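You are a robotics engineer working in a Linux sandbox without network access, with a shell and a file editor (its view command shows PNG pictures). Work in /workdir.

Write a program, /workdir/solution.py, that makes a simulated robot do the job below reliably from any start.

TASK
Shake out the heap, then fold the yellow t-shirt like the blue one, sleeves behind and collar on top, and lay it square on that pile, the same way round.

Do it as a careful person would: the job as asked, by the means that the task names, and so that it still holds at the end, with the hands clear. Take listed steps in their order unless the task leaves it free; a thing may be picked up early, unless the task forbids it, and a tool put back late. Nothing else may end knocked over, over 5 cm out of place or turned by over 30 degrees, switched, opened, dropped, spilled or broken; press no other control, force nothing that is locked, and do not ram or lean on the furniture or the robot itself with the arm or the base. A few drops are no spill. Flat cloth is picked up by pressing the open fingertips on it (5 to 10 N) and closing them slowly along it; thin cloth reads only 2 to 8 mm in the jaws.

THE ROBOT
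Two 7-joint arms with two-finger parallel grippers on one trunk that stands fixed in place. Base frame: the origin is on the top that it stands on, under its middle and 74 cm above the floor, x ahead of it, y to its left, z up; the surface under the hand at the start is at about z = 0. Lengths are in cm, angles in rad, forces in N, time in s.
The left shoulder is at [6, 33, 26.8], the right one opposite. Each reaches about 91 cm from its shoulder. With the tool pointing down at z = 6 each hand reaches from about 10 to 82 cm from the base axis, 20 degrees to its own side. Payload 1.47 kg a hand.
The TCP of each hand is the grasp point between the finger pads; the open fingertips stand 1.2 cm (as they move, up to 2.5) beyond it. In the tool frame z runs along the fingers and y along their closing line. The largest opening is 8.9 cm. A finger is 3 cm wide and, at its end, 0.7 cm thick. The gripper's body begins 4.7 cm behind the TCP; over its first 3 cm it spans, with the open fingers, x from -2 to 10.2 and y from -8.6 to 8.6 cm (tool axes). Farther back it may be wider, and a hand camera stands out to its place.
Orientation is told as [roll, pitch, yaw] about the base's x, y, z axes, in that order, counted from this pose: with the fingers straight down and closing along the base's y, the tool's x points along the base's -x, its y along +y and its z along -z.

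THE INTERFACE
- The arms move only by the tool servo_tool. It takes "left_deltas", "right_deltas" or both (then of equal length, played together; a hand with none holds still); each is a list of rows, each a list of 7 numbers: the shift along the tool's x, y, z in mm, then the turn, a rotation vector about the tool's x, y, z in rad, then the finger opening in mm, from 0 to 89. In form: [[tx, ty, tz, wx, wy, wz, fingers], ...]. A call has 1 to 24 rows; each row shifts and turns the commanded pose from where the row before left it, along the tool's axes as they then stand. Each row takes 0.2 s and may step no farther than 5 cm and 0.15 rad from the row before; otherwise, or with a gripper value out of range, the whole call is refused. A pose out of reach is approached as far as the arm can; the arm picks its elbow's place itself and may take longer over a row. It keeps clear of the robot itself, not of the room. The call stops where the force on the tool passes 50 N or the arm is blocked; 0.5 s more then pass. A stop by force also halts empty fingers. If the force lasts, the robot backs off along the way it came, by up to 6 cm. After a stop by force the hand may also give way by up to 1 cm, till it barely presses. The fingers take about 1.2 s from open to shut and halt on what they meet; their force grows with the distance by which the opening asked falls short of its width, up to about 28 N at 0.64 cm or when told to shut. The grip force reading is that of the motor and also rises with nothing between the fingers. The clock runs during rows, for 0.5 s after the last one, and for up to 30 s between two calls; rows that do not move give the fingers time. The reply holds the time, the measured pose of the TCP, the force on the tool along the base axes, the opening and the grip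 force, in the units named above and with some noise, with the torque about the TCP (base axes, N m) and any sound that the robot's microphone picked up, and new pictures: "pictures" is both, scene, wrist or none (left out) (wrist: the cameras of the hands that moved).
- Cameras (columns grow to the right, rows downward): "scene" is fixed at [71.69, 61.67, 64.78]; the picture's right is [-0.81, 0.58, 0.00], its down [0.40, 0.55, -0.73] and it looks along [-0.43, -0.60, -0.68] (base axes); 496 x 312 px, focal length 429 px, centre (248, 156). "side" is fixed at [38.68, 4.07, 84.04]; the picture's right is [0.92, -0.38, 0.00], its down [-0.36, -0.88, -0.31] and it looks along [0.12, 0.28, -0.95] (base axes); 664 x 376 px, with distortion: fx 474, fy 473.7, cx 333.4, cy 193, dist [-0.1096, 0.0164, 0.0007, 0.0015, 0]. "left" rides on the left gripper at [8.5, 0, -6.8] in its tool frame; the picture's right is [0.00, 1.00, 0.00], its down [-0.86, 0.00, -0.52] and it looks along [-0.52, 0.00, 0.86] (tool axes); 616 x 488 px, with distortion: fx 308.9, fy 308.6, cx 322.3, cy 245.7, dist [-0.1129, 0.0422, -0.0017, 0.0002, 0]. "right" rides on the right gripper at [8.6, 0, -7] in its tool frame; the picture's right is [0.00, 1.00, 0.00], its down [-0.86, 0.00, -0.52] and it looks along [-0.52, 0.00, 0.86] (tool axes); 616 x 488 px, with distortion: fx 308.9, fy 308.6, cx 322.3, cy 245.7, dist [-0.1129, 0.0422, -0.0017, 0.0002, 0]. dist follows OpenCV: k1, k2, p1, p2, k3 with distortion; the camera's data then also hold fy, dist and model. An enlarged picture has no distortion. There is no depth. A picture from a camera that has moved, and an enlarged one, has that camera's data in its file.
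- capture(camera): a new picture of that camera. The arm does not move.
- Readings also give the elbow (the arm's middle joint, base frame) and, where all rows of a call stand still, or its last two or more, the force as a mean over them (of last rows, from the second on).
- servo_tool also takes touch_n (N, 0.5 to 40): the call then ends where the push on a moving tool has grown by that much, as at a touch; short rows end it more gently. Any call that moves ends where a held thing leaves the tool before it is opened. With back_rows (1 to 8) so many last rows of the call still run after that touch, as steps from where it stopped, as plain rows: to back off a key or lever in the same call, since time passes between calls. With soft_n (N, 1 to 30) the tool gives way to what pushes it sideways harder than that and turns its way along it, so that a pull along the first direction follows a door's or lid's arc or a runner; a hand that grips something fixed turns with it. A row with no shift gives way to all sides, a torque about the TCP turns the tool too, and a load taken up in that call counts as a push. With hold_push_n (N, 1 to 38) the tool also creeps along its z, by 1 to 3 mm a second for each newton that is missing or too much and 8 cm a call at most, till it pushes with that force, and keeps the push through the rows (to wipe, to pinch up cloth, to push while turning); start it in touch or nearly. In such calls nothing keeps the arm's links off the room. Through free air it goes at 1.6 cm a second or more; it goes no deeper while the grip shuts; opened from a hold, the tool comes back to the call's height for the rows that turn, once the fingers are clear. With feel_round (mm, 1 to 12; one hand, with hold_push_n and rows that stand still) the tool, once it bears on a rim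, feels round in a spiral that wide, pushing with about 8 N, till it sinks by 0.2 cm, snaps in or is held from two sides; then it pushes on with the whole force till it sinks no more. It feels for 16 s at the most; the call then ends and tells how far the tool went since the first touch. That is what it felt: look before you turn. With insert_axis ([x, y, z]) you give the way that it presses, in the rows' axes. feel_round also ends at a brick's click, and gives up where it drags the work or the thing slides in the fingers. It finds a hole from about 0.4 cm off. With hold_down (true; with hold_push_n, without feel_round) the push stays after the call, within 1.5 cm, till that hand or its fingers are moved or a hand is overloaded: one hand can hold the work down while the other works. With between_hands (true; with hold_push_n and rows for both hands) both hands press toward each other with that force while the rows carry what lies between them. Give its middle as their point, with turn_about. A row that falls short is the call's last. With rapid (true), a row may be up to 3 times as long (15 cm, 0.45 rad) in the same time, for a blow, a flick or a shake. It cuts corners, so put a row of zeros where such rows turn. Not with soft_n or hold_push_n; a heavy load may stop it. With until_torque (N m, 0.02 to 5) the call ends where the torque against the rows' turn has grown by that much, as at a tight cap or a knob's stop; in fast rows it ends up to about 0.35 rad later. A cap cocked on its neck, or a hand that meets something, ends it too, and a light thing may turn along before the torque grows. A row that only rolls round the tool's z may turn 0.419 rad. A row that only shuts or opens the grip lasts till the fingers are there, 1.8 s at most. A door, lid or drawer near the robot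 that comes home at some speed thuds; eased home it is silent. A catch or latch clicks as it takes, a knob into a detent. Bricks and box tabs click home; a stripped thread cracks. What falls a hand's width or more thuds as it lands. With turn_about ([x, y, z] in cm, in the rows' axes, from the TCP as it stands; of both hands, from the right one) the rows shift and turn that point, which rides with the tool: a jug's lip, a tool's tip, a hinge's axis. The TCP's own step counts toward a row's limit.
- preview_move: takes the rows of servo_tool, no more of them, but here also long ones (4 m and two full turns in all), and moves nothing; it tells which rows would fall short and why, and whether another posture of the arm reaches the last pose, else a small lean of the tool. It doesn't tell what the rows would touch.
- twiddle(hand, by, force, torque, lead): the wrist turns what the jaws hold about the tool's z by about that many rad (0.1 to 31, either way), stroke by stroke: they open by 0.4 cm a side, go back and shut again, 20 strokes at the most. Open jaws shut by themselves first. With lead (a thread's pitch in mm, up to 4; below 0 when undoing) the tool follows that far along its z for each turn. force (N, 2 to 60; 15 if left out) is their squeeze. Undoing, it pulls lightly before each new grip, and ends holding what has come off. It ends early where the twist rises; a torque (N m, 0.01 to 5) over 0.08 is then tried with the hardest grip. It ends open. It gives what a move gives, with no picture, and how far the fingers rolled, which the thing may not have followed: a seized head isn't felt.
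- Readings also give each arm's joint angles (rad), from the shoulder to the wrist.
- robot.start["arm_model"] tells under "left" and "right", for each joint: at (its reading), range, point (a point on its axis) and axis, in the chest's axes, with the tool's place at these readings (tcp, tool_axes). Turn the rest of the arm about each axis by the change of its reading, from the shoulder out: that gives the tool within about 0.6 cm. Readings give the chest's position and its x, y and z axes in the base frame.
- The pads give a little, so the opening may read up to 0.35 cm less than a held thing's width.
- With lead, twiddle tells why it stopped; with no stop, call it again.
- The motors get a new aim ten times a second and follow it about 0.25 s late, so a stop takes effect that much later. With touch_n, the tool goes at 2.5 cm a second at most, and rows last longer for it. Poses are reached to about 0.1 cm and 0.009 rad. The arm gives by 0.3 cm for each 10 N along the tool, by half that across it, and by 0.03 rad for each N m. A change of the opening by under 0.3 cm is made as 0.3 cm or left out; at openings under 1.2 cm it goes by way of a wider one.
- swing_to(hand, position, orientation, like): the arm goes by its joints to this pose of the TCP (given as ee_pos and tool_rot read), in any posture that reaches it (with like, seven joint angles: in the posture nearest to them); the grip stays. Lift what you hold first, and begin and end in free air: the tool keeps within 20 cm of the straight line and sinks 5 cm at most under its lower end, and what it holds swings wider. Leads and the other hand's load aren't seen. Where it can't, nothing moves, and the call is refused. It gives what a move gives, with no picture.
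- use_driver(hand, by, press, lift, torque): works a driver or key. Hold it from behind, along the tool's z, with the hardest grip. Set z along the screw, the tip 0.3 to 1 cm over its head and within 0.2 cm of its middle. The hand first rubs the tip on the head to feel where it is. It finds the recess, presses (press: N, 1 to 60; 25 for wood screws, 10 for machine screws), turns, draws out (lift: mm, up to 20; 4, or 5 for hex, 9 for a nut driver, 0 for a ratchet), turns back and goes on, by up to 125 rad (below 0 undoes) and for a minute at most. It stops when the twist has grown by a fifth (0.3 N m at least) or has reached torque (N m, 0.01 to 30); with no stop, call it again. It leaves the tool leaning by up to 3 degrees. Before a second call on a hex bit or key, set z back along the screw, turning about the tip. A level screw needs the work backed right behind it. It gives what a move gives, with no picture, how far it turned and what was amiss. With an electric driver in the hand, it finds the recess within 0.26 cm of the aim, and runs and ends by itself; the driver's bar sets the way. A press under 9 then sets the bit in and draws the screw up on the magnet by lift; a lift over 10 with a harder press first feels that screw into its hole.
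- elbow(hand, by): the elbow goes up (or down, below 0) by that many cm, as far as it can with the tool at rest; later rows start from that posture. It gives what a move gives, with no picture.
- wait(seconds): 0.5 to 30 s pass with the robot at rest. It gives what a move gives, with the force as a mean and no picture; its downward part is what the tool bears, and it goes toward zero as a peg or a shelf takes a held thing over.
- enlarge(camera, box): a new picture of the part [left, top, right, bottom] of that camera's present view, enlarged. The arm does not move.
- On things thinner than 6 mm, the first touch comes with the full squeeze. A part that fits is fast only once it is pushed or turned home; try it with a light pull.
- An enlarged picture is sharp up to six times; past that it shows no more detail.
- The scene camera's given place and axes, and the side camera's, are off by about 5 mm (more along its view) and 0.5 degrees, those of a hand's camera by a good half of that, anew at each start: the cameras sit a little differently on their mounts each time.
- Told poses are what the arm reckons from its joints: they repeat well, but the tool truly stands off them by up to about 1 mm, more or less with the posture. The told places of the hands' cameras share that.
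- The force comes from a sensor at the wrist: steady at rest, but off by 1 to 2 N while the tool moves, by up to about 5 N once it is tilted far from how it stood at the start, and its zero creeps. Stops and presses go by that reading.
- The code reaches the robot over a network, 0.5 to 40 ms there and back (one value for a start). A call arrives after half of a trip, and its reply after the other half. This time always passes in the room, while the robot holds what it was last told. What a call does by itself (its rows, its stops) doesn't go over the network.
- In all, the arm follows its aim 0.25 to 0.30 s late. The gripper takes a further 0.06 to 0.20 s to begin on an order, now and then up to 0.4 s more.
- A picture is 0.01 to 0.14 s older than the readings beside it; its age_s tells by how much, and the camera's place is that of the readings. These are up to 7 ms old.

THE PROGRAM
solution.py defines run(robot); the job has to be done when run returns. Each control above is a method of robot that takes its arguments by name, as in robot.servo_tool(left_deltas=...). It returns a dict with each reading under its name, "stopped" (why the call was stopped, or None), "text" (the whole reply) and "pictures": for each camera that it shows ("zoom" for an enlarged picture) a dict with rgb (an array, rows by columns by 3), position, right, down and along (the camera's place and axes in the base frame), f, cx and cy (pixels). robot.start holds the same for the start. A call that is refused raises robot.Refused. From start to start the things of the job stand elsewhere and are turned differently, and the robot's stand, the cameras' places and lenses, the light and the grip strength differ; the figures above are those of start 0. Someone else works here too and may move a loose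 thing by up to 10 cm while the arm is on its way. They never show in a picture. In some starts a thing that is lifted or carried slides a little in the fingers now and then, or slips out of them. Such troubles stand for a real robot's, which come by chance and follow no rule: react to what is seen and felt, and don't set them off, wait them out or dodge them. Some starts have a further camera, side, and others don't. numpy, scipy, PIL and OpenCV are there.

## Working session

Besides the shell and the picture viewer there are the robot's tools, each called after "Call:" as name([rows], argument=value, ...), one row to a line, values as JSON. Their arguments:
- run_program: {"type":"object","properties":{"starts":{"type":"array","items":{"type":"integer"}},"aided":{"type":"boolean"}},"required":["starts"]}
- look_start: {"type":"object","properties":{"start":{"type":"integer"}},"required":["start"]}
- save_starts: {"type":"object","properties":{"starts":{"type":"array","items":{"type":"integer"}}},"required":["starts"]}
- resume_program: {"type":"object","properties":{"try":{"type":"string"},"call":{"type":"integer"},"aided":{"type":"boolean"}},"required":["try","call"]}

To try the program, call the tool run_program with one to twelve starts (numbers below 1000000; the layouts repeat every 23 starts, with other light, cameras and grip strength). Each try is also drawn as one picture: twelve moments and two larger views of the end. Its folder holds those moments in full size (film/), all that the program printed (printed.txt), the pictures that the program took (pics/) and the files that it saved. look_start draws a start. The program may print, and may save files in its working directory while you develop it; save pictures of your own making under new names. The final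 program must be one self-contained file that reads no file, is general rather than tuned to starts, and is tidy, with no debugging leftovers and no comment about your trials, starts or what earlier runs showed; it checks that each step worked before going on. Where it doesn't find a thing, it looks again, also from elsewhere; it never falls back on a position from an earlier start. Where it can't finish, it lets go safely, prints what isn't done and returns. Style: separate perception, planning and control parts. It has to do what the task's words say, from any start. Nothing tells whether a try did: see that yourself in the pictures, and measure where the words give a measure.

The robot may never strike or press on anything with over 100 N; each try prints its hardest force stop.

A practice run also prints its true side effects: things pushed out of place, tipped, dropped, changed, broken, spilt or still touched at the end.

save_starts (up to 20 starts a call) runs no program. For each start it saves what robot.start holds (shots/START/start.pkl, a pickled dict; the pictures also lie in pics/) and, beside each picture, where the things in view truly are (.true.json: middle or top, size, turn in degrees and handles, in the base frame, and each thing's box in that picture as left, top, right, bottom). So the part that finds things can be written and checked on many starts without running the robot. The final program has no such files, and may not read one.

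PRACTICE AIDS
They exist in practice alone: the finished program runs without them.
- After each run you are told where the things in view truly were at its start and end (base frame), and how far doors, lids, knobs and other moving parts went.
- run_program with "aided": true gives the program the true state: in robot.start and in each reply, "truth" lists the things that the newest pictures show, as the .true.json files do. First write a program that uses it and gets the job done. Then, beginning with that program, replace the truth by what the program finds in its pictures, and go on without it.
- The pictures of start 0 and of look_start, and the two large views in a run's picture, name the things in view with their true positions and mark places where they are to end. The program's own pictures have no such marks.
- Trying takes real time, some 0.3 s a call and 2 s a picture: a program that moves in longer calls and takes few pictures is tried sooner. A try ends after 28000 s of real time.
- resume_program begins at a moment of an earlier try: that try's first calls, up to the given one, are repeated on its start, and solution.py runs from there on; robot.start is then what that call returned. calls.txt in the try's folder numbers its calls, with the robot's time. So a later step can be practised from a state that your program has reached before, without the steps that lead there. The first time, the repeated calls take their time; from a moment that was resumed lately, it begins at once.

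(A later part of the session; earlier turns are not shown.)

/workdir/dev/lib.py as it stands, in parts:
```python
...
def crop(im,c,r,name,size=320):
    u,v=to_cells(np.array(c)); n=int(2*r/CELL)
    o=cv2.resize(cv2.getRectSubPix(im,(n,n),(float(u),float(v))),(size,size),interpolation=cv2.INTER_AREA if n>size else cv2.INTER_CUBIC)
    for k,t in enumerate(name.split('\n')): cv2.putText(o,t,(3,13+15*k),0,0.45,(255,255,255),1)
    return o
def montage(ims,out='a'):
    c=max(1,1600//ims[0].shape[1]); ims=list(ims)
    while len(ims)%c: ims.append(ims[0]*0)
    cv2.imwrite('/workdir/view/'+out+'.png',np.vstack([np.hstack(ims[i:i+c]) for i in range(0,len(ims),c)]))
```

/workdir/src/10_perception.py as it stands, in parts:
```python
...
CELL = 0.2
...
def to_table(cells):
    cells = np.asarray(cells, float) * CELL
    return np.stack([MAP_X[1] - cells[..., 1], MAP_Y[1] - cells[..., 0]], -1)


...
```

Call:
run_program(starts=[0,1,2,3,4,5,6,7,8,9,10,11], aided=true)

```text
start 0: the program ran to its end; ended at 476 s after 170 calls; force stops 0; side effects: none; picture: runs/011_start0/film.png
truly, at the start (base frame, cm): yellow t-shirt middle [55.0, 26.9, 3.2], its own corners (two of the hem, then the upper outer ends) [[47.2, 27.6, 0.1], [54.4, 27.3, 0.1], [58.4, 16.3, 0.1], [50.8, 35.3, 0.1]], the middle of its top edge [63.0, 23.3, 0.5], 20% lying open
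truly, at the end (base frame, cm): yellow t-shirt middle [50.1, -0.4, 0.9], its own corners (two of the hem, then the upper outer ends) [[55.8, 26.0, 0.2], [40.4, 1.9, 3.2], [56.7, -22.7, 0.1], [30.1, 3.7, 0.6]], the middle of its top edge [52.8, -6.8, 0.2], 43% lying open; checked napkin middle [54.8, -50.4, 2.2], its own corners [[63.6, -44.7, 0.1], [57.5, -55.5, 0.1], [56.9, -58.0, 0.1], [44.1, -38.5, 0.1]], 26% lying open; folded blue t-shirt middle [26.9, -49.3, 3.1], turned -99.0 degrees; folded green t-shirt middle [27.1, -50.0, 1.0], turned -100.0 degrees

start 1: the program ran to its end; ended at 128 s after 48 calls; force stops 0; side effects: child tee is still touched; picture: runs/011_start1/film.png
truly, at the start (base frame, cm): yellow t-shirt middle [50.1, 25.8, 3.2], its own corners (two of the hem, then the upper outer ends) [[42.6, 23.3, 0.1], [49.4, 25.9, 0.1], [57.5, 17.5, 0.1], [42.9, 31.8, 0.1]], the middle of its top edge [58.8, 25.7, 0.5], 21% lying open
truly, at the end (base frame, cm): yellow t-shirt middle [36.5, 4.1, 1.5], its own corners (two of the hem, then the upper outer ends) [[58.6, 9.8, 6.0], [58.3, -1.1, 1.0], [28.8, 4.2, 2.4], [24.1, 14.7, 9.2]], the middle of its top edge [16.2, 2.0, 0.2], 59% lying open

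start 2: the program ran to its end; ended at 193 s after 70 calls; force stops 0; side effects: none; picture: runs/011_start2/film.png
truly, at the start (base frame, cm): yellow t-shirt middle [58.9, 17.8, 3.2], its own corners (two of the hem, then the upper outer ends) [[51.5, 14.8, 0.1], [58.1, 17.9, 0.1], [66.7, 10.0, 0.1], [51.2, 23.3, 0.1]], the middle of its top edge [67.6, 18.3, 0.5], 21% lying open
truly, at the end (base frame, cm): yellow t-shirt middle [26.8, -45.6, 4.6], its own corners (two of the hem, then the upper outer ends) [[35.3, -33.5, 0.3], [34.7, -48.6, 5.0], [25.0, -50.4, 5.5], [26.6, -38.9, 1.5]], the middle of its top edge [38.2, -46.7, 4.3], 31% lying open; folded blue t-shirt middle [28.2, -49.1, 3.1], turned -90.0 degrees; folded green t-shirt middle [28.5, -49.1, 1.0], turned -91.0 degrees; checked napkin middle [54.8, -50.4, 2.2], its own corners [[63.6, -44.7, 0.1], [57.5, -55.5, 0.1], [56.9, -58.0, 0.1], [44.1, -38.5, 0.1]], 26% lying open

start 3: the program ran to its end; ended at 216 s after 68 calls; force stops 0; side effects: none; picture: runs/011_start3/film.png
truly, at the start (base frame, cm): yellow t-shirt middle [59.3, 19.9, 3.2], its own corners (two of the hem, then the upper outer ends) [[51.7, 22.3, 0.1], [58.8, 20.5, 0.1], [60.5, 9.0, 0.1], [56.8, 29.1, 0.1]], the middle of its top edge [66.4, 14.9, 0.5], 21% lying open
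truly, at the end (base frame, cm): yellow t-shirt middle [23.7, -44.6, 6.2], its own corners (two of the hem, then the upper outer ends) [[34.3, -48.0, 5.3], [28.3, -37.9, 0.9], [27.6, -46.7, 4.3], [23.6, -44.1, 8.1]], the middle of its top edge [35.3, -49.3, 4.5], 22% lying open; folded blue t-shirt middle [28.4, -48.9, 3.1], turned -89.0 degrees; folded green t-shirt middle [28.7, -48.8, 1.0], turned -90.0 degrees; checked napkin middle [54.8, -50.4, 2.2], its own corners [[63.6, -44.7, 0.1], [57.5, -55.5, 0.1], [56.9, -58.0, 0.1], [44.1, -38.5, 0.1]], 26% lying open

start 4: the program ran to its end; ended at 182 s after 69 calls; force stops 0; side effects: none; picture: runs/011_start4/film.png
truly, at the start (base frame, cm): yellow t-shirt middle [65.7, 32.2, 3.2], its own corners (two of the hem, then the upper outer ends) [[57.8, 32.7, 0.1], [65.1, 32.6, 0.1], [69.4, 21.7, 0.1], [61.3, 40.5, 0.1]], the middle of its top edge [73.8, 28.8, 0.5], 21% lying open
truly, at the end (base frame, cm): yellow t-shirt middle [30.3, -44.8, 5.8], its own corners (two of the hem, then the upper outer ends) [[39.5, -46.1, 6.1], [38.6, -49.3, 5.6], [31.3, -44.4, 6.8], [29.6, -42.5, 5.1]], the middle of its top edge [39.5, -44.2, 4.4], 25% lying open; folded blue t-shirt middle [32.5, -45.1, 3.1], turned -86.0 degrees; folded green t-shirt middle [33.0, -44.8, 1.0], turned -87.0 degrees; checked napkin middle [59.8, -45.4, 2.2], its own corners [[68.6, -39.7, 0.1], [62.5, -50.5, 0.1], [61.9, -53.0, 0.1], [49.1, -33.5, 0.1]], 26% lying open

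start 5: the program ran to its end; ended at 219 s after 79 calls; force stops 0; side effects: child tee is still touched; picture: runs/011_start5/film.png
truly, at the start (base frame, cm): yellow t-shirt middle [64.4, 26.9, 3.2], its own corners (two of the hem, then the upper outer ends) [[56.7, 28.8, 0.1], [63.8, 27.4, 0.1], [66.1, 16.0, 0.1], [61.4, 35.9, 0.1]], the middle of its top edge [71.7, 22.2, 0.5], 21% lying open
truly, at the end (base frame, cm): yellow t-shirt middle [35.5, -2.8, 0.8], its own corners (two of the hem, then the upper outer ends) [[57.2, -1.6, 1.8], [57.7, -5.1, 0.7], [26.2, -2.3, 1.9], [25.1, -9.4, 2.2]], the middle of its top edge [16.8, -3.9, 1.1], 48% lying open; folded green t-shirt middle [31.9, -44.8, 1.0], turned -93.0 degrees; folded blue t-shirt middle [31.6, -44.6, 3.1], turned -92.0 degrees

start 6: the program ran to its end; ended at 239 s after 84 calls; force stops 0; side effects: none; picture: runs/011_start6/film.png
truly, at the start (base frame, cm): yellow t-shirt middle [61.7, 38.1, 3.2], its own corners (two of the hem, then the upper outer ends) [[53.9, 37.4, 0.1], [61.1, 38.4, 0.1], [67.1, 28.4, 0.1], [56.0, 45.6, 0.1]], the middle of its top edge [70.2, 36.2, 0.5], 20% lying open
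truly, at the end (base frame, cm): yellow t-shirt middle [23.5, -34.4, 5.9], its own corners (two of the hem, then the upper outer ends) [[30.1, -41.8, 4.4], [30.2, -28.1, 0.2], [19.3, -35.0, 7.4], [25.2, -36.0, 6.7]], the middle of its top edge [33.9, -42.1, 4.3], 23% lying open; folded blue t-shirt middle [26.3, -39.6, 3.1], turned -93.0 degrees; folded green t-shirt middle [26.5, -39.9, 1.0], turned -94.0 degrees; checked napkin middle [54.8, -40.4, 2.2], its own corners [[63.6, -34.7, 0.1], [57.5, -45.5, 0.1], [56.9, -48.0, 0.1], [44.1, -28.5, 0.1]], 26% lying open

start 7: the program ran to its end; ended at 129 s after 41 calls; force stops 0; side effects: child tee is still touched; picture: runs/011_start7/film.png
truly, at the start (base frame, cm): yellow t-shirt middle [58.0, 17.6, 3.2], its own corners (two of the hem, then the upper outer ends) [[50.2, 19.4, 0.1], [57.4, 18.1, 0.1], [59.9, 6.7, 0.1], [54.9, 26.5, 0.1]], the middle of its top edge [65.3, 13.0, 0.5], 21% lying open
truly, at the end (base frame, cm): yellow t-shirt middle [36.4, 2.8, 0.6], its own corners (two of the hem, then the upper outer ends) [[59.2, 15.3, 1.0], [57.0, -2.7, 1.3], [29.2, 0.7, 2.8], [25.0, 22.9, 1.0]], the middle of its top edge [15.9, 0.9, 0.2], 74% lying open

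start 8: the program ran to its end; ended at 150 s after 55 calls; force stops 0; side effects: child tee is still touched; picture: runs/011_start8/film.png
truly, at the start (base frame, cm): yellow t-shirt middle [58.5, 34.7, 3.2], its own corners (two of the hem, then the upper outer ends) [[50.7, 33.1, 0.1], [57.8, 35.0, 0.1], [64.8, 25.7, 0.1], [51.9, 41.5, 0.1]], the middle of its top edge [67.1, 33.8, 0.5], 21% lying open
truly, at the end (base frame, cm): yellow t-shirt middle [36.0, -0.6, 0.8], its own corners (two of the hem, then the upper outer ends) [[57.6, -1.1, 1.4], [57.6, -4.6, 1.6], [25.6, -2.8, 1.9], [28.0, -2.7, 1.7]], the middle of its top edge [16.0, 1.1, 0.6], 52% lying open; folded green t-shirt middle [28.7, -39.5, 1.0], turned -92.0 degrees; folded blue t-shirt middle [28.4, -39.4, 3.1], turned -91.0 degrees

start 9: the program ran to its end; ended at 498 s after 180 calls; force stops 0; side effects: none; picture: runs/011_start9/film.png
truly, at the start (base frame, cm): yellow t-shirt middle [54.8, 16.7, 3.2], its own corners (two of the hem, then the upper outer ends) [[47.0, 15.0, 0.1], [54.0, 16.9, 0.1], [61.1, 7.6, 0.1], [48.2, 23.5, 0.1]], the middle of its top edge [63.4, 15.7, 0.5], 20% lying open
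truly, at the end (base frame, cm): yellow t-shirt middle [36.5, 0.2, 0.4], its own corners (two of the hem, then the upper outer ends) [[59.4, -15.7, 0.2], [59.1, 15.3, 1.2], [27.6, 22.7, 0.2], [24.6, -22.0, 0.3]], the middle of its top edge [16.8, 0.5, 0.2], 95% lying open; checked napkin middle [54.8, -50.4, 2.2], its own corners [[63.7, -44.6, 0.1], [57.5, -55.5, 0.1], [56.9, -58.0, 0.1], [44.1, -38.5, 0.1]], 26% lying open

start 10: the program ran to its end; ended at 184 s after 68 calls; force stops 0; side effects: none; picture: runs/011_start10/film.png
truly, at the start (base frame, cm): yellow t-shirt middle [59.6, 22.4, 3.2], its own corners (two of the hem, then the upper outer ends) [[51.7, 22.2, 0.1], [59.0, 22.8, 0.1], [64.3, 12.4, 0.1], [54.4, 30.3, 0.1]], the middle of its top edge [67.9, 19.9, 0.5], 20% lying open
truly, at the end (base frame, cm): yellow t-shirt middle [24.3, -47.8, 6.1], its own corners (two of the hem, then the upper outer ends) [[33.8, -49.0, 6.6], [31.0, -52.6, 4.3], [19.4, -53.9, 4.3], [22.5, -48.0, 6.3]], the middle of its top edge [34.6, -47.7, 4.4], 24% lying open; folded blue t-shirt middle [27.4, -48.8, 3.1], turned -89.0 degrees; folded green t-shirt middle [27.9, -48.7, 1.0], turned -89.0 degrees; checked napkin middle [54.8, -50.4, 2.2], its own corners [[63.6, -44.7, 0.1], [57.5, -55.5, 0.1], [56.9, -58.0, 0.1], [44.1, -38.5, 0.1]], 26% lying open

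start 11: the program ran to its end; ended at 197 s after 66 calls; force stops 0; side effects: none; picture: runs/011_start11/film.png
truly, at the start (base frame, cm): yellow t-shirt middle [49.8, 25.9, 3.2], its own corners (two of the hem, then the upper outer ends) [[42.0, 27.3, 0.1], [49.3, 26.4, 0.1], [52.3, 15.1, 0.1], [46.3, 34.7, 0.1]], the middle of its top edge [57.4, 21.7, 0.5], 20% lying open
truly, at the end (base frame, cm): yellow t-shirt middle [24.5, -46.4, 5.6], its own corners (two of the hem, then the upper outer ends) [[36.1, -37.3, 4.8], [33.0, -51.1, 4.3], [27.1, -41.9, 6.0], [19.0, -47.7, 5.8]], the middle of its top edge [34.8, -49.1, 4.3], 25% lying open; folded blue t-shirt middle [25.9, -48.8, 3.1], turned -98.0 degrees; folded green t-shirt middle [26.1, -49.5, 1.0], turned -99.0 degrees; checked napkin middle [54.8, -50.4, 2.2], its own corners [[63.6, -44.7, 0.1], [57.5, -55.5, 0.1], [56.9, -58.0, 0.1], [44.1, -38.5, 0.1]], 26% lying open
```

```bash
cd /workdir; for s in 0 1 2 3 4 5 6 7 8 9 10 11; do echo "--- $s"; grep -E "^(==|TROUBLE|final|packet|pile)|STOP" runs/011_start$s/log.txt | grep -v "== pinch" | cut -c1-170 | grep -vE "== (survey|find_pile|flatten|fold_over|spread [0-9])"; done
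```

```text
--- 0
pile [26.69, -49.09] [0.99, -0.15] 21.07 17.33 4.16 wall 71.2 [36.7, 0.0]
== look 1 area 278.12 print 0.4 w 20.7 l 14.53 m 9.03 rise [-0.86, -0.52] hem [61.01, 30.36]
== spread_by_tips
#18 servo 13 {'touch_n': 2.5} t=40.9 w=279 l p 29.3,24.6,38.3 F 0.0,-2.5,-0.4 w 0.20 g 28 q 0.6,-0.8,-0.2,2.2,-0.1,1.7,0.5 | r p 29.6,-24.4,38.7 F -0.3,2.8,-0.6 w 0.27 g 
== look 2 area 993.2 print 17.2 w 31.24 l 29.48 m 0.84 rise [1.0, 0.04] hem [30.32, -2.53]
== spread_by_apex
== spread_by_tips
#30 servo 13 {'touch_n': 2.5} t=72.5 w=547 l p 29.5,24.9,38.6 F 0.5,-2.0,-0.6 w 0.24 g 28 q 1.2,-0.9,-0.4,2.2,-0.4,1.8,-2.0 | r p 29.6,-24.9,38.5 F -0.5,2.2,-0.3 w 0.32 g
== look 3 area 927.2 print 0.0 w 27.92 l 41.01 m 10.1 rise [0.28, -0.96] hem [42.19, 14.78]
== spread_by_apex
== spread_by_tips
#43 servo 13 {'touch_n': 2.5} t=112.5 w=893 l p 29.8,24.1,38.5 F -0.2,-2.2,-0.3 w 0.27 g 28 q 2.6,0.9,-2.7,2.2,0.3,1.8,-3.0 | r p 29.7,-23.9,38.6 F -0.3,2.5,-0.6 w 0.44 g
== look 4 area 990.04 print 0.0 w 30.88 l 29.01 m 0.54 rise [1.0, 0.06] hem [29.87, -1.82]
== spread_by_apex
== spread_by_tips
#56 servo 13 {'touch_n': 2.5} t=148.3 w=1141 l p 29.8,24.9,38.6 F 0.3,-2.7,-0.9 w 0.24 g 28 q 2.6,0.9,-2.7,2.2,0.3,1.8,-3.0 | r p 29.7,-24.8,38.7 F -0.2,2.6,-0.5 w 0.24 g
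== look 5 area 668.96 print 0.08 w 26.63 l 37.09 m 10.28 rise [0.38, -0.93] hem [42.94, 12.58]
== spread_by_apex
== spread_by_tips
#69 servo 18 {'touch_n': 2.5} t=184.0 w=1394 l p 29.8,22.4,38.6 F 0.2,-2.3,-0.5 w 0.27 g 28 q 2.6,0.9,-2.7,2.2,0.4,1.8,-2.7 | r p 29.8,-22.4,38.5 F 0.0,2.0,-0.5 w 0.41 g 
== look 6 area 939.6 print 0.0 w 30.45 l 29.02 m 1.09 rise [0.97, 0.26] hem [33.62, -7.57]
== spread_by_apex
== spread_by_tips
#86 servo 12 {'touch_n': 2.5} t=230.6 w=1643 l p 29.9,25.1,39.0 F 0.0,-2.4,-0.4 w 0.24 g 28 q 2.7,0.8,-2.7,2.2,0.3,1.8,-3.1 | r p 29.7,-25.1,38.9 F -0.3,2.5,-0.4 w 0.32 g
== look 7 area 455.72 print 0.0 w 23.32 l 28.58 m 17.32 rise [0.62, 0.78] hem [44.77, -4.97]
== spread_by_apex
== spread_by_tail
== trail left
#106 servo 11 {'touch_n': 2.5} t=291.5 w=1960 l p 29.6,25.7,38.9 F -0.1,-2.3,-0.6 w 0.24 g 27 q 2.5,0.9,-2.7,2.2,0.4,1.8,-1.9 | r p 29.7,-25.9,38.4 F -0.2,2.6,-0.6 w 0.27
== look 8 area 1037.96 print 0.0 w 31.2 l 30.74 m 6.77 rise [1.0, 0.0] hem [28.21, -2.62]
== spread_by_apex
== spread_by_tips
#117 servo 11 {'touch_n': 2.5} t=321.5 w=2123 l p 29.4,25.0,38.5 F 0.1,-2.2,-0.8 w 0.24 g 28 q 2.4,1.0,-2.6,2.2,0.4,1.8,-0.1 | r p 29.7,-25.1,38.7 F -0.4,2.4,-0.5 w 0.32 
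== look 9 area 675.16 print 0.04 w 26.41 l 39.09 m 10.01 rise [0.39, -0.92] hem [42.47, 12.89]
== spread_by_apex
== spread_by_tips
#129 servo 17 {'touch_n': 2.5} t=352.9 w=2398 l p 29.7,22.7,38.5 F 0.0,-2.7,-0.7 w 0.27 g 28 q 2.7,0.9,-2.7,2.2,0.4,1.8,-2.7 | r p 29.8,-22.7,38.7 F -0.7,2.7,-0.7 w 0.53 
== look 10 area 919.0 print 0.0 w 30.57 l 29.53 m 1.3 rise [0.97, 0.26] hem [33.63, -7.04]
== spread_by_apex
== spread_by_tips
#142 servo 13 {'touch_n': 2.5} t=389.9 w=2701 l p 29.7,26.8,38.7 F -0.1,-2.3,-0.3 w 0.15 g 28 q 2.7,0.9,-2.8,2.2,0.3,1.8,-3.0 | r p 29.5,-26.6,38.4 F -0.4,2.6,-1.1 w 0.32
== look 11 area 663.48 print 0.0 w 25.87 l 36.27 m 11.43 rise [0.4, -0.92] hem [41.83, 14.81]
== spread_by_apex
== spread_by_tips
#154 servo 21 {'touch_n': 2.5} t=431.4 w=3047 l p 29.8,23.3,38.4 F 0.0,-1.6,-0.6 w 0.27 g 28 q 2.7,0.9,-2.7,2.2,0.3,1.8,-2.7 | r p 29.7,-23.3,38.3 F -0.1,2.0,-1.2 w 0.44 
== look 12 area 985.8 print 0.0 w 30.6 l 29.38 m 1.07 rise [1.0, -0.0] hem [29.2, 0.81]
== spread_by_apex
== spread_by_tips
#166 servo 11 {'touch_n': 2.5} t=464.7 w=3344 l p 29.8,25.8,38.7 F -0.3,-2.8,-0.5 w 0.20 g 28 q 2.3,1.0,-2.6,2.2,0.5,1.9,-0.3 | r p 29.7,-25.8,38.4 F 0.1,3.0,-0.8 w 0.48 
== trouble in flatten the shirt does not lie flat
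TROUBLE the shirt does not lie flat
--- 1
pile [27.28, -50.27] [0.99, 0.16] 20.86 17.23 4.02 wall 71.6 [37.1, 0.0]
== look 1 area 283.12 print 0.16 w 21.0 l 14.59 m 11.15 rise [-0.58, -0.81] hem [54.36, 31.28]
== spread_by_tips
#18 servo 12 {'touch_n': 2.5} t=41.6 w=273 l p 30.1,24.9,37.9 F 0.0,-2.6,-0.2 w 0.20 g 28 q 0.6,-0.7,-0.2,2.2,-0.1,1.7,0.4 | r p 30.1,-25.3,38.5 F 0.0,2.3,-0.6 w 0.24 g 2
== look 2 area 1030.12 print 12.56 w 31.38 l 30.13 m 0.51 rise [1.0, 0.09] hem [29.48, -1.36]
== spread_by_hem
== look 3 area 1420.36 print 0.0 w 30.99 l 43.25 m 0.46 rise [-1.0, 0.03] hem [58.94, -0.48]
== fold
== fold_side 1 1.1
== look 4 area 1057.84 print 0.0 w 23.88 l 43.18 m 3.01 rise [-1.0, -0.07] hem [58.75, 6.04]
== fold_side -1 1.4
== trouble in fold_over a hand fell 18 cm short of its aim
== trouble in fold_side a hand fell 18 cm short of its aim
== trouble in fold a hand fell 18 cm short of its aim
TROUBLE a hand fell 18 cm short of its aim
--- 2
pile [28.28, -48.83] [1.0, 0.02] 21.09 17.49 4.05 wall 71.8 [37.3, 0.0]
== look 1 area 294.8 print 0.12 w 21.53 l 14.86 m 10.93 rise [-0.51, -0.86] hem [63.01, 23.51]
== spread_by_tips
#18 servo 12 {'touch_n': 2.5} t=38.4 w=280 l p 29.9,24.9,37.8 F -0.2,-1.7,-0.1 w 0.25 g 28 q 0.6,-0.7,-0.1,2.2,-0.1,1.7,0.4 | r p 30.6,-25.0,39.2 F 0.1,1.4,-0.6 w 0.20 g 
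== look 2 area 1052.96 print 14.92 w 31.32 l 30.95 m 1.22 rise [1.0, 0.02] hem [28.88, -0.39]
== spread_by_hem
== look 3 area 1351.4 print 0.0 w 30.21 l 43.06 m 1.36 rise [-1.0, -0.02] hem [58.98, -0.41]
== fold
== fold_side 1 1.1
== look 4 area 1081.32 print 0.0 w 29.17 l 41.48 m 3.99 rise [0.94, -0.35] hem [18.45, 7.85]
== fold_side -1 1.4
== look 5 area 742.16 print 0.0 w 42.22 l 18.27 m 5.92 rise [-0.04, 1.0] hem [38.41, -12.22]
== fold_in_half
== look 6 area 387.88 print 43.6 w 20.05 l 19.39 m 6.02 rise [-0.07, 1.0] hem [50.71, -11.19]
packet [50.12, -1.62] [1.0, 0.07] 20.66 19.25 0.44
== stack
== look 7 area 430.44 print 38.0 w 23.24 l 19.27 m 5.27 rise [-1.0, -0.06] hem [38.43, -45.29]
final [0.72, 2.96] 0.01 19.37 22.69 1.18 6.7
--- 3
pile [28.19, -48.7] [1.0, 0.03] 20.59 16.96 4.24 wall 71.8 [37.3, 0.0]
== look 1 area 295.2 print 0.04 w 20.84 l 15.33 m 8.59 rise [-0.95, -0.31] hem [66.9, 22.2]
== spread_by_tips
#18 servo 7 {'touch_n': 2.5} t=50.1 w=364 l p 29.7,24.9,37.0 F 0.2,-2.9,0.0 w 0.23 g 28 q 0.7,-0.8,-0.2,2.3,-0.1,1.6,0.5 | r p 30.7,-24.6,38.4 F 0.6,2.8,-0.5 w 0.23 g 28 
== look 2 area 1013.4 print 12.68 w 30.81 l 30.33 m 0.69 rise [1.0, 0.01] hem [30.49, -1.81]
== spread_by_hem
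== look 3 area 1369.16 print 0.0 w 30.22 l 42.91 m 0.68 rise [-1.0, 0.02] hem [58.86, 0.01]
== fold
== fold_side 1 1.1
== look 4 area 958.48 print 0.0 w 21.6 l 43.1 m 4.0 rise [-1.0, 0.01] hem [59.18, 4.79]
== fold_side -1 1.4
== look 5 area 758.68 print 0.0 w 19.24 l 42.26 m 5.63 rise [1.0, -0.06] hem [16.7, 1.56]
== fold_in_half
== look 6 area 410.96 print 41.52 w 21.41 l 19.53 m 4.38 rise [-0.04, -1.0] hem [49.93, 10.6]
packet [49.57, 0.97] [1.0, -0.01] 21.44 19.39 0.26
== stack
== look 7 area 288.44 print 16.16 w 19.74 l 16.02 m 11.27 rise [-0.77, -0.64] hem [30.95, -40.03]
final [-2.92, 3.71] -0.62 23.27 13.38 2.16 4.49
--- 4
pile [32.42, -45.05] [1.0, 0.08] 20.95 17.24 4.23 wall 76.4 [37.5, 0.0]
== look 1 area 308.24 print 0.04 w 17.09 l 19.8 m 9.47 rise [-0.93, 0.36] hem [75.12, 28.39]
== spread_by_tips
#19 servo 10 {'touch_n': 2.5} t=42.9 w=319 l p 30.0,25.6,38.1 F -0.2,-2.7,-0.4 w 0.24 g 22 q 0.7,-0.8,-0.3,2.2,-0.2,1.7,0.5 | r p 31.0,-25.6,38.7 F -0.1,2.2,-0.6 w 0.20 g
== look 2 area 1025.8 print 20.92 w 31.65 l 30.89 m 0.37 rise [0.99, 0.12] hem [30.91, 0.79]
== spread_by_hem
== look 3 area 1374.52 print 0.0 w 30.81 l 42.93 m 0.25 rise [-1.0, 0.02] hem [59.53, 0.01]
== fold
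== fold_side 1 1.1
== look 4 area 1039.84 print 0.0 w 24.63 l 42.8 m 2.79 rise [-1.0, -0.03] hem [59.38, 5.83]
== fold_side -1 1.4
== look 5 area 730.28 print 0.0 w 17.62 l 41.96 m 6.45 rise [1.0, 0.03] hem [17.47, -1.43]
== fold_in_half
== look 6 area 377.92 print 43.36 w 20.62 l 18.62 m 5.03 rise [-0.03, 1.0] hem [50.54, -10.28]
packet [50.34, -0.94] [1.0, 0.02] 20.75 18.28 0.58
== stack
== look 7 area 370.76 print 46.48 w 20.71 l 18.57 m 6.44 rise [0.03, 1.0] hem [30.89, -54.05]
final [-1.34, 0.34] -0.11 21.2 18.27 0.27 2.31
--- 5
pile [31.28, -44.52] [1.0, -0.03] 20.8 17.13 3.92 wall 76.6 [37.5, 0.0]
== look 1 area 313.64 print 0.0 w 17.9 l 19.68 m 9.37 rise [-0.22, -0.98] hem [66.63, 35.46]
== spread_by_tips
#18 servo 11 {'touch_n': 2.5} t=38.7 w=243 l p 30.5,25.6,37.9 F 0.3,-2.7,-0.4 w 0.21 g 28 q 0.8,-0.8,-0.3,2.2,-0.2,1.7,0.5 | r p 30.2,-25.2,38.2 F 0.0,2.9,-0.3 w 0.23 g 2
== look 2 area 1048.84 print 12.8 w 32.01 l 30.45 m 2.21 rise [1.0, 0.04] hem [29.57, -0.42]
== spread_by_apex
== spread_by_tips
#30 servo 11 {'touch_n': 2.5} t=76.0 w=536 l p 30.6,26.1,38.2 F 0.2,-2.2,-0.3 w 0.39 g 5 q 1.4,-1.0,-0.5,2.2,-0.4,1.8,-1.9 | r p 30.6,-25.7,38.0 F 0.0,2.2,-0.9 w 0.32 g 2
== look 3 area 971.4 print 0.0 w 28.32 l 41.98 m 12.7 rise [0.19, -0.98] hem [43.73, 16.25]
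== spread_by_apex
== spread_by_tips
#43 servo 11 {'touch_n': 2.5} t=117.8 w=873 l p 30.4,24.9,38.1 F 0.6,-2.7,-0.3 w 0.39 g 4 q 1.6,-1.0,-0.6,2.2,-0.5,1.9,-1.7 | r p 30.1,-24.5,37.8 F 0.1,2.8,-0.6 w 0.28 g 
== look 4 area 1028.04 print 0.0 w 31.41 l 29.62 m 0.63 rise [1.0, -0.02] hem [29.97, -0.73]
== spread_by_hem
== look 5 area 1452.76 print 0.0 w 31.22 l 43.39 m 0.45 rise [-1.0, -0.02] hem [58.44, 0.38]
== fold
== fold_side 1 1.1
== look 6 area 1079.72 print 0.0 w 29.78 l 40.87 m 3.5 rise [0.95, -0.33] hem [17.9, 8.78]
== fold_side -1 1.4
== look 7 area 743.68 print 0.0 w 18.11 l 42.54 m 6.12 rise [1.0, 0.09] hem [15.82, -4.48]
== fold_in_half
== trouble in fold_over a hand holds no cloth
== trouble in fold_in_half a hand holds no cloth
== trouble in fold a hand holds no cloth
TROUBLE a hand holds no cloth
--- 6
pile [25.98, -39.39] [1.0, -0.03] 20.63 17.07 4.0 wall 71.2 [36.7, 0.61]
== look 1 area 329.48 print 0.08 w 17.16 l 21.34 m 8.49 rise [0.26, -0.97] hem [59.92, 48.07]
== spread_by_tips
#19 servo 10 {'touch_n': 2.5} t=50.8 w=477 l p 29.6,27.0,37.4 F -0.3,-0.3,-0.4 w 0.29 g 6 q 0.7,-0.8,-0.3,2.2,-0.2,1.7,0.5 | r p 29.9,-25.8,38.4 F 0.3,0.4,0.2 w 0.00 g 18
== trouble in spread stopped in row 10 (right hand): the held thing left the tool; the commanded pose is now the measured one
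== trouble in spread_by_tips stopped in row 10 (right hand): the held thing left the tool; the commanded pose is now the measured one
== let_go
== trail left
== look 2 area 577.72 print 29.28 w 17.99 l 31.5 m 8.36 rise [0.58, 0.81] hem [30.07, -16.8]
== spread_by_tips
#32 servo 12 {'touch_n': 2.5} t=93.0 w=842 l p 29.5,24.2,37.9 F 0.2,-2.4,-0.3 w 0.32 g 22 q 0.6,-0.8,-0.1,2.2,-0.1,1.7,0.7 | r p 29.7,-23.2,37.9 F 0.5,2.3,-0.2 w 0.43 g 5
== look 3 area 1166.72 print 24.56 w 30.65 l 34.27 m 0.44 rise [1.0, 0.03] hem [26.83, 1.38]
== spread_by_hem
== look 4 area 1353.28 print 0.0 w 30.22 l 42.51 m 0.47 rise [-1.0, -0.03] hem [57.91, 0.39]
== fold
== fold_side 1 1.1
== look 5 area 998.8 print 0.0 w 22.5 l 42.98 m 3.51 rise [-1.0, -0.08] hem [57.91, 6.18]
== fold_side -1 1.4
== look 6 area 675.2 print 0.0 w 16.4 l 42.22 m 6.83 rise [1.0, 0.02] hem [15.86, -1.68]
== fold_in_half
== look 7 area 334.88 print 41.28 w 19.6 l 17.0 m 6.67 rise [-0.0, -1.0] hem [48.3, 7.8]
packet [48.24, -0.72] [1.0, 0.01] 19.97 17.03 0.32
== stack
== look 8 area 307.04 print 51.16 w 19.3 l 16.73 m 9.13 rise [0.55, 0.83] hem [20.83, -43.05]
final [-1.03, 3.74] -0.61 21.37 15.51 1.31 7.92
--- 7
pile [28.67, -49.54] [1.0, 0.02] 20.88 17.27 4.22 wall 71.4 [36.9, 0.0]
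== look 1 area 301.44 print 0.2 w 22.23 l 14.79 m 8.44 rise [-0.91, -0.42] hem [64.27, 20.0]
== spread_by_tips
#18 servo 7 {'touch_n': 2.5} t=49.0 w=382 l p 29.2,25.2,37.4 F -0.3,-2.1,0.0 w 0.19 g 27 q 0.6,-0.8,-0.2,2.3,-0.1,1.7,0.5 | r p 30.6,-25.0,39.0 F 0.0,2.3,-0.3 w 0.24 g 28
== look 2 area 1045.64 print 21.16 w 31.7 l 30.1 m 0.46 rise [1.0, 0.07] hem [29.76, -2.18]
== spread_by_hem
== look 3 area 1369.24 print 0.0 w 30.48 l 43.6 m 0.68 rise [-1.0, 0.06] hem [58.5, -0.24]
== fold
== fold_side 1 1.1
== trouble in fold_over a hand fell 8 cm short of its aim
== trouble in fold_side a hand fell 8 cm short of its aim
== trouble in fold a hand fell 8 cm short of its aim
TROUBLE a hand fell 8 cm short of its aim
--- 8
pile [27.88, -39.2] [1.0, 0.0] 20.96 17.2 3.87 wall 71.4 [36.9, 0.8]
== look 1 area 322.84 print 0.0 w 17.51 l 21.06 m 8.58 rise [0.35, -0.94] hem [55.4, 44.17]
== spread_by_tips
#18 servo 12 {'touch_n': 2.5} t=39.7 w=275 l p 30.0,25.7,38.1 F -0.2,-2.8,-0.5 w 0.21 g 27 q 0.6,-0.8,-0.2,2.2,-0.1,1.7,0.4 | r p 29.7,-23.9,38.7 F 0.0,2.6,-0.7 w 0.23 g 
== look 2 area 1055.8 print 22.32 w 31.74 l 30.89 m 0.52 rise [1.0, 0.09] hem [29.03, 0.1]
== spread_by_hem
== look 3 area 1344.96 print 0.0 w 30.65 l 43.73 m 0.29 rise [-1.0, -0.04] hem [58.81, 0.72]
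== fold
== fold_side 1 1.1
== look 4 area 1006.84 print 0.0 w 24.29 l 44.15 m 3.29 rise [-1.0, -0.07] hem [58.31, 6.22]
== fold_side -1 1.4
== look 5 area 769.8 print 0.0 w 18.07 l 43.32 m 6.19 rise [-1.0, 0.05] hem [58.18, -0.75]
== fold_in_half
== trouble in fold_over a hand holds no cloth
== trouble in fold_in_half a hand holds no cloth
== trouble in fold a hand holds no cloth
TROUBLE a hand holds no cloth
--- 9
pile [26.47, -48.75] [0.99, -0.13] 21.03 17.38 3.93 wall 71.8 [37.3, 0.0]
== look 1 area 291.84 print 0.0 w 22.06 l 14.41 m 8.47 rise [-0.59, -0.81] hem [58.94, 21.8]
== spread_by_tips
#17 servo 12 {'touch_n': 2.5} t=39.0 w=228 l p 30.5,24.9,38.5 F 0.2,-2.3,-0.3 w 0.20 g 28 q 0.5,-0.7,-0.1,2.2,-0.1,1.7,0.3 | r p 30.1,-24.9,38.6 F 0.1,2.2,-0.1 w 0.23 g 2
== look 2 area 1019.68 print 13.56 w 31.33 l 29.81 m 1.57 rise [1.0, 0.07] hem [30.36, -2.17]
== spread_by_hem
== look 3 area 1335.8 print 0.0 w 31.2 l 42.93 m 6.65 rise [-1.0, 0.01] hem [60.29, -0.11]
== spread_by_apex
== spread_by_tail
== trail right
#46 servo 15 {'touch_n': 2.5} t=127.8 w=1000 l p 30.4,24.3,38.4 F 0.0,-2.3,-0.4 w 0.26 g 28 q 0.8,-0.7,-0.3,2.2,-0.2,1.7,1.0 | r p 30.4,-24.6,38.8 F 0.1,2.1,-0.1 w 0.23 g
== look 4 area 891.28 print 0.0 w 27.0 l 34.26 m 6.66 rise [0.63, -0.77] hem [42.39, 14.52]
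== spread_by_apex
== spread_by_tips
#58 servo 18 {'touch_n': 2.5} t=158.7 w=1201 l p 30.4,22.1,38.5 F -0.1,-2.0,-0.3 w 0.33 g 28 q 1.2,-0.8,-0.4,2.2,-0.3,1.7,-1.6 | r p 30.3,-21.7,38.7 F 0.5,1.9,-0.2 w 0.26
== look 5 area 969.92 print 0.0 w 38.08 l 25.16 m 3.8 rise [1.0, 0.07] hem [34.51, -1.7]
== spread_by_apex
== spread_by_tips
#71 servo 13 {'touch_n': 2.5} t=192.2 w=1385 l p 30.5,24.0,38.7 F 0.0,-2.4,-0.2 w 0.23 g 28 q 2.6,0.8,-2.7,2.2,0.3,1.8,-2.8 | r p 30.1,-24.0,38.5 F 0.1,2.3,0.0 w 0.23 g 2
== look 6 area 653.44 print 0.0 w 33.62 l 19.76 m 9.2 rise [-1.0, 0.03] hem [59.45, 1.78]
== spread_by_apex
== spread_by_tail
== trail left
#90 servo 14 {'touch_n': 2.5} t=242.5 w=1641 l p 30.4,24.0,38.8 F 0.2,-2.0,-0.3 w 0.26 g 28 q 2.5,0.9,-2.6,2.1,0.4,1.8,-1.9 | r p 30.4,-24.0,38.6 F 0.4,1.8,-0.2 w 0.33 g 
== look 7 area 877.36 print 32.2 w 28.14 l 39.05 m 5.95 rise [0.47, -0.88] hem [42.39, 12.28]
== spread_by_apex
== spread_by_tips
#102 servo 19 {'touch_n': 2.5} t=274.9 w=1785 l p 30.3,21.2,38.4 F 0.3,-2.9,0.0 w 0.23 g 28 q 2.7,0.8,-2.7,2.2,0.3,1.7,-2.9 | r p 30.2,-21.3,38.6 F 0.4,2.6,-0.3 w 0.26 g 
#104 servo 12 {'touch_n': 2.5} t=278.8 w=1808 l p 30.2,21.9,38.5 F -0.1,-4.5,0.1 w 0.23 g 28 q 2.7,0.8,-2.7,2.2,0.3,1.7,-2.9 | r p 30.2,-21.9,38.6 F 0.4,4.6,-0.4 w 0.33 g
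== look 8 area 1094.04 print 0.0 w 30.99 l 32.61 m 3.37 rise [0.99, -0.11] hem [28.23, -0.14]
== spread_by_apex
== spread_by_tips
#117 servo 14 {'touch_n': 2.5} t=316.5 w=1972 l p 30.4,25.2,38.5 F 0.2,-2.5,0.2 w 0.23 g 28 q 2.5,0.9,-2.7,2.2,0.4,1.8,-0.5 | r p 30.4,-25.0,38.4 F 0.3,2.1,-0.2 w 0.23 g 
== look 9 area 724.0 print 0.0 w 27.79 l 38.85 m 4.89 rise [0.36, 0.93] hem [44.92, -12.44]
== spread_by_apex
== spread_by_tips
#130 servo 17 {'touch_n': 2.5} t=350.7 w=2150 l p 30.2,23.2,38.6 F 0.1,-2.8,-0.2 w 0.33 g 28 q 2.5,0.9,-2.6,2.2,0.4,1.8,0.3 | r p 30.3,-23.4,38.5 F 0.7,2.2,-0.3 w 0.23 g 
== look 10 area 985.12 print 0.0 w 31.46 l 29.42 m 0.83 rise [0.98, -0.19] hem [32.95, 6.06]
== spread_by_apex
== spread_by_tips
#147 servo 11 {'touch_n': 2.5} t=396.9 w=2536 l p 30.3,25.0,38.9 F 0.2,-2.1,-0.3 w 0.36 g 28 q 2.7,0.8,-2.7,2.2,0.3,1.8,-3.0 | r p 30.3,-24.8,38.9 F 0.2,1.8,-0.3 w 0.23 g
== look 11 area 540.16 print 0.0 w 22.18 l 36.0 m 15.12 rise [0.45, 0.89] hem [45.63, -11.96]
== spread_by_apex
== spread_by_tail
== trail right
#166 servo 11 {'touch_n': 2.5} t=451.5 w=2998 l p 30.4,24.3,38.5 F 0.1,-2.7,-0.4 w 0.33 g 28 q 2.6,0.9,-2.7,2.2,0.4,1.8,-0.3 | r p 30.2,-24.5,38.7 F 0.3,2.1,-0.5 w 0.23 g
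== look 12 area 1073.24 print 0.0 w 31.58 l 31.28 m 1.09 rise [1.0, 0.05] hem [28.33, -0.46]
== spread_by_hem
== trouble in flatten the shirt does not lie flat
TROUBLE the shirt does not lie flat
--- 10
pile [27.08, -48.51] [1.0, 0.04] 21.28 17.64 4.07 wall 71.8 [37.3, 0.0]
== look 1 area 301.36 print 0.04 w 15.16 l 22.63 m 10.53 rise [-0.8, 0.6] hem [69.17, 15.71]
== spread_by_tips
#17 servo 13 {'touch_n': 2.5} t=35.8 w=229 l p 29.9,25.2,38.8 F 0.1,-2.2,-0.5 w 0.24 g 27 q 0.7,-0.8,-0.2,2.2,-0.1,1.7,0.4 | r p 30.3,-25.1,38.9 F 0.1,2.4,-0.5 w 0.24 g 2
== look 2 area 1056.36 print 22.28 w 31.42 l 30.68 m 0.46 rise [1.0, 0.03] hem [29.88, -0.66]
== spread_by_hem
== look 3 area 1390.84 print 0.0 w 31.24 l 43.11 m 0.31 rise [-1.0, 0.04] hem [60.25, -0.11]
== fold
== fold_side 1 1.1
== look 4 area 1069.76 print 0.0 w 28.98 l 41.13 m 3.82 rise [0.96, -0.29] hem [20.26, 9.05]
== fold_side -1 1.4
== look 5 area 822.56 print 0.0 w 42.15 l 20.99 m 8.39 rise [-0.08, 1.0] hem [40.26, -9.44]
== fold_in_half
== look 6 area 447.24 print 38.28 w 22.91 l 20.28 m 5.19 rise [-1.0, 0.04] hem [60.8, -0.53]
packet [50.84, -0.14] [1.0, 0.08] 20.76 22.76 0.72
== stack
== look 7 area 377.24 print 40.56 w 21.27 l 18.69 m 9.16 rise [-0.11, -0.99] hem [26.17, -38.45]
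final [-1.68, 1.25] -0.05 22.11 18.1 0.88 3.08
--- 11
pile [25.19, -48.7] [0.99, -0.13] 20.64 17.04 3.92 wall 71.8 [37.3, 0.0]
== look 1 area 291.16 print 0.0 w 21.68 l 14.55 m 8.01 rise [-0.86, -0.51] hem [55.74, 29.21]
== spread_by_tips
#18 servo 7 {'touch_n': 2.5} t=41.9 w=323 l p 30.1,24.8,37.4 F -0.1,-2.2,-0.2 w 0.25 g 28 q 0.6,-0.8,-0.2,2.2,-0.1,1.6,0.5 | r p 30.6,-24.8,38.6 F 0.0,2.9,-0.2 w 0.25 g 2
== look 2 area 1027.92 print 7.76 w 31.58 l 30.21 m 0.44 rise [0.99, 0.11] hem [30.27, -1.67]
== spread_by_hem
== look 3 area 1452.44 print 0.0 w 31.2 l 43.12 m 0.48 rise [-1.0, 0.0] hem [59.2, -0.31]
== fold
== fold_side 1 1.1
== look 4 area 1049.92 print 0.0 w 23.41 l 43.16 m 2.95 rise [-1.0, -0.02] hem [59.76, 6.39]
== fold_side -1 1.4
== look 5 area 667.76 print 0.0 w 42.51 l 15.65 m 5.05 rise [0.07, 1.0] hem [38.05, -6.1]
== fold_in_half
== look 6 area 338.6 print 43.72 w 20.45 l 16.41 m 5.11 rise [-0.05, -1.0] hem [49.66, 8.34]
packet [49.12, 0.21] [1.0, -0.03] 21.2 16.26 0.2
== stack
== look 7 area 298.96 print 6.08 w 19.01 l 17.6 m 8.15 rise [-0.03, -1.0] hem [25.67, -38.33]
final [-0.14, 1.95] 0.06 19.74 17.21 0.96 3.54
```

```bash
cd /workdir; cat > dev/seq.py <<'E'
"""rows of looks for each start: python3 dev/seq.py RUN starts [n] [size]"""
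import sys; sys.path.insert(0,'/workdir/dev')
from lib import *
run=sys.argv[1]; n=int(sys.argv[3]) if len(sys.argv)>3 else 8; size=1600//n
rows=[]
for st in sys.argv[2].split(','):
    fs=sorted(glob.glob(f'/workdir/runs/{run}_start{st}/v*.png')); ims=[]
    for f in fs:
        im=cv2.imread(f); m=(im[...,0]==255)&(im[...,1]==0)&(im[...,2]==255)
        if m.any():
            ys,xs=np.nonzero(m); c=to_table([(xs.min()+xs.max())/2,(ys.min()+ys.max())/2]); r=max(np.ptp(xs),np.ptp(ys))*CELL/2+3
        else: c,r=(38,0),30
        ims.append(crop(im,c,max(r,14),f'{st} {os.path.basename(f)[1:-4]}',size))
    while len(ims)%n or not ims: ims.append(np.zeros((size,size,3),np.uint8))
    rows+=ims
montage(rows)
E
python3 dev/seq.py 011 2,3,4,6,10,11 7
```

```text
(no output)
```

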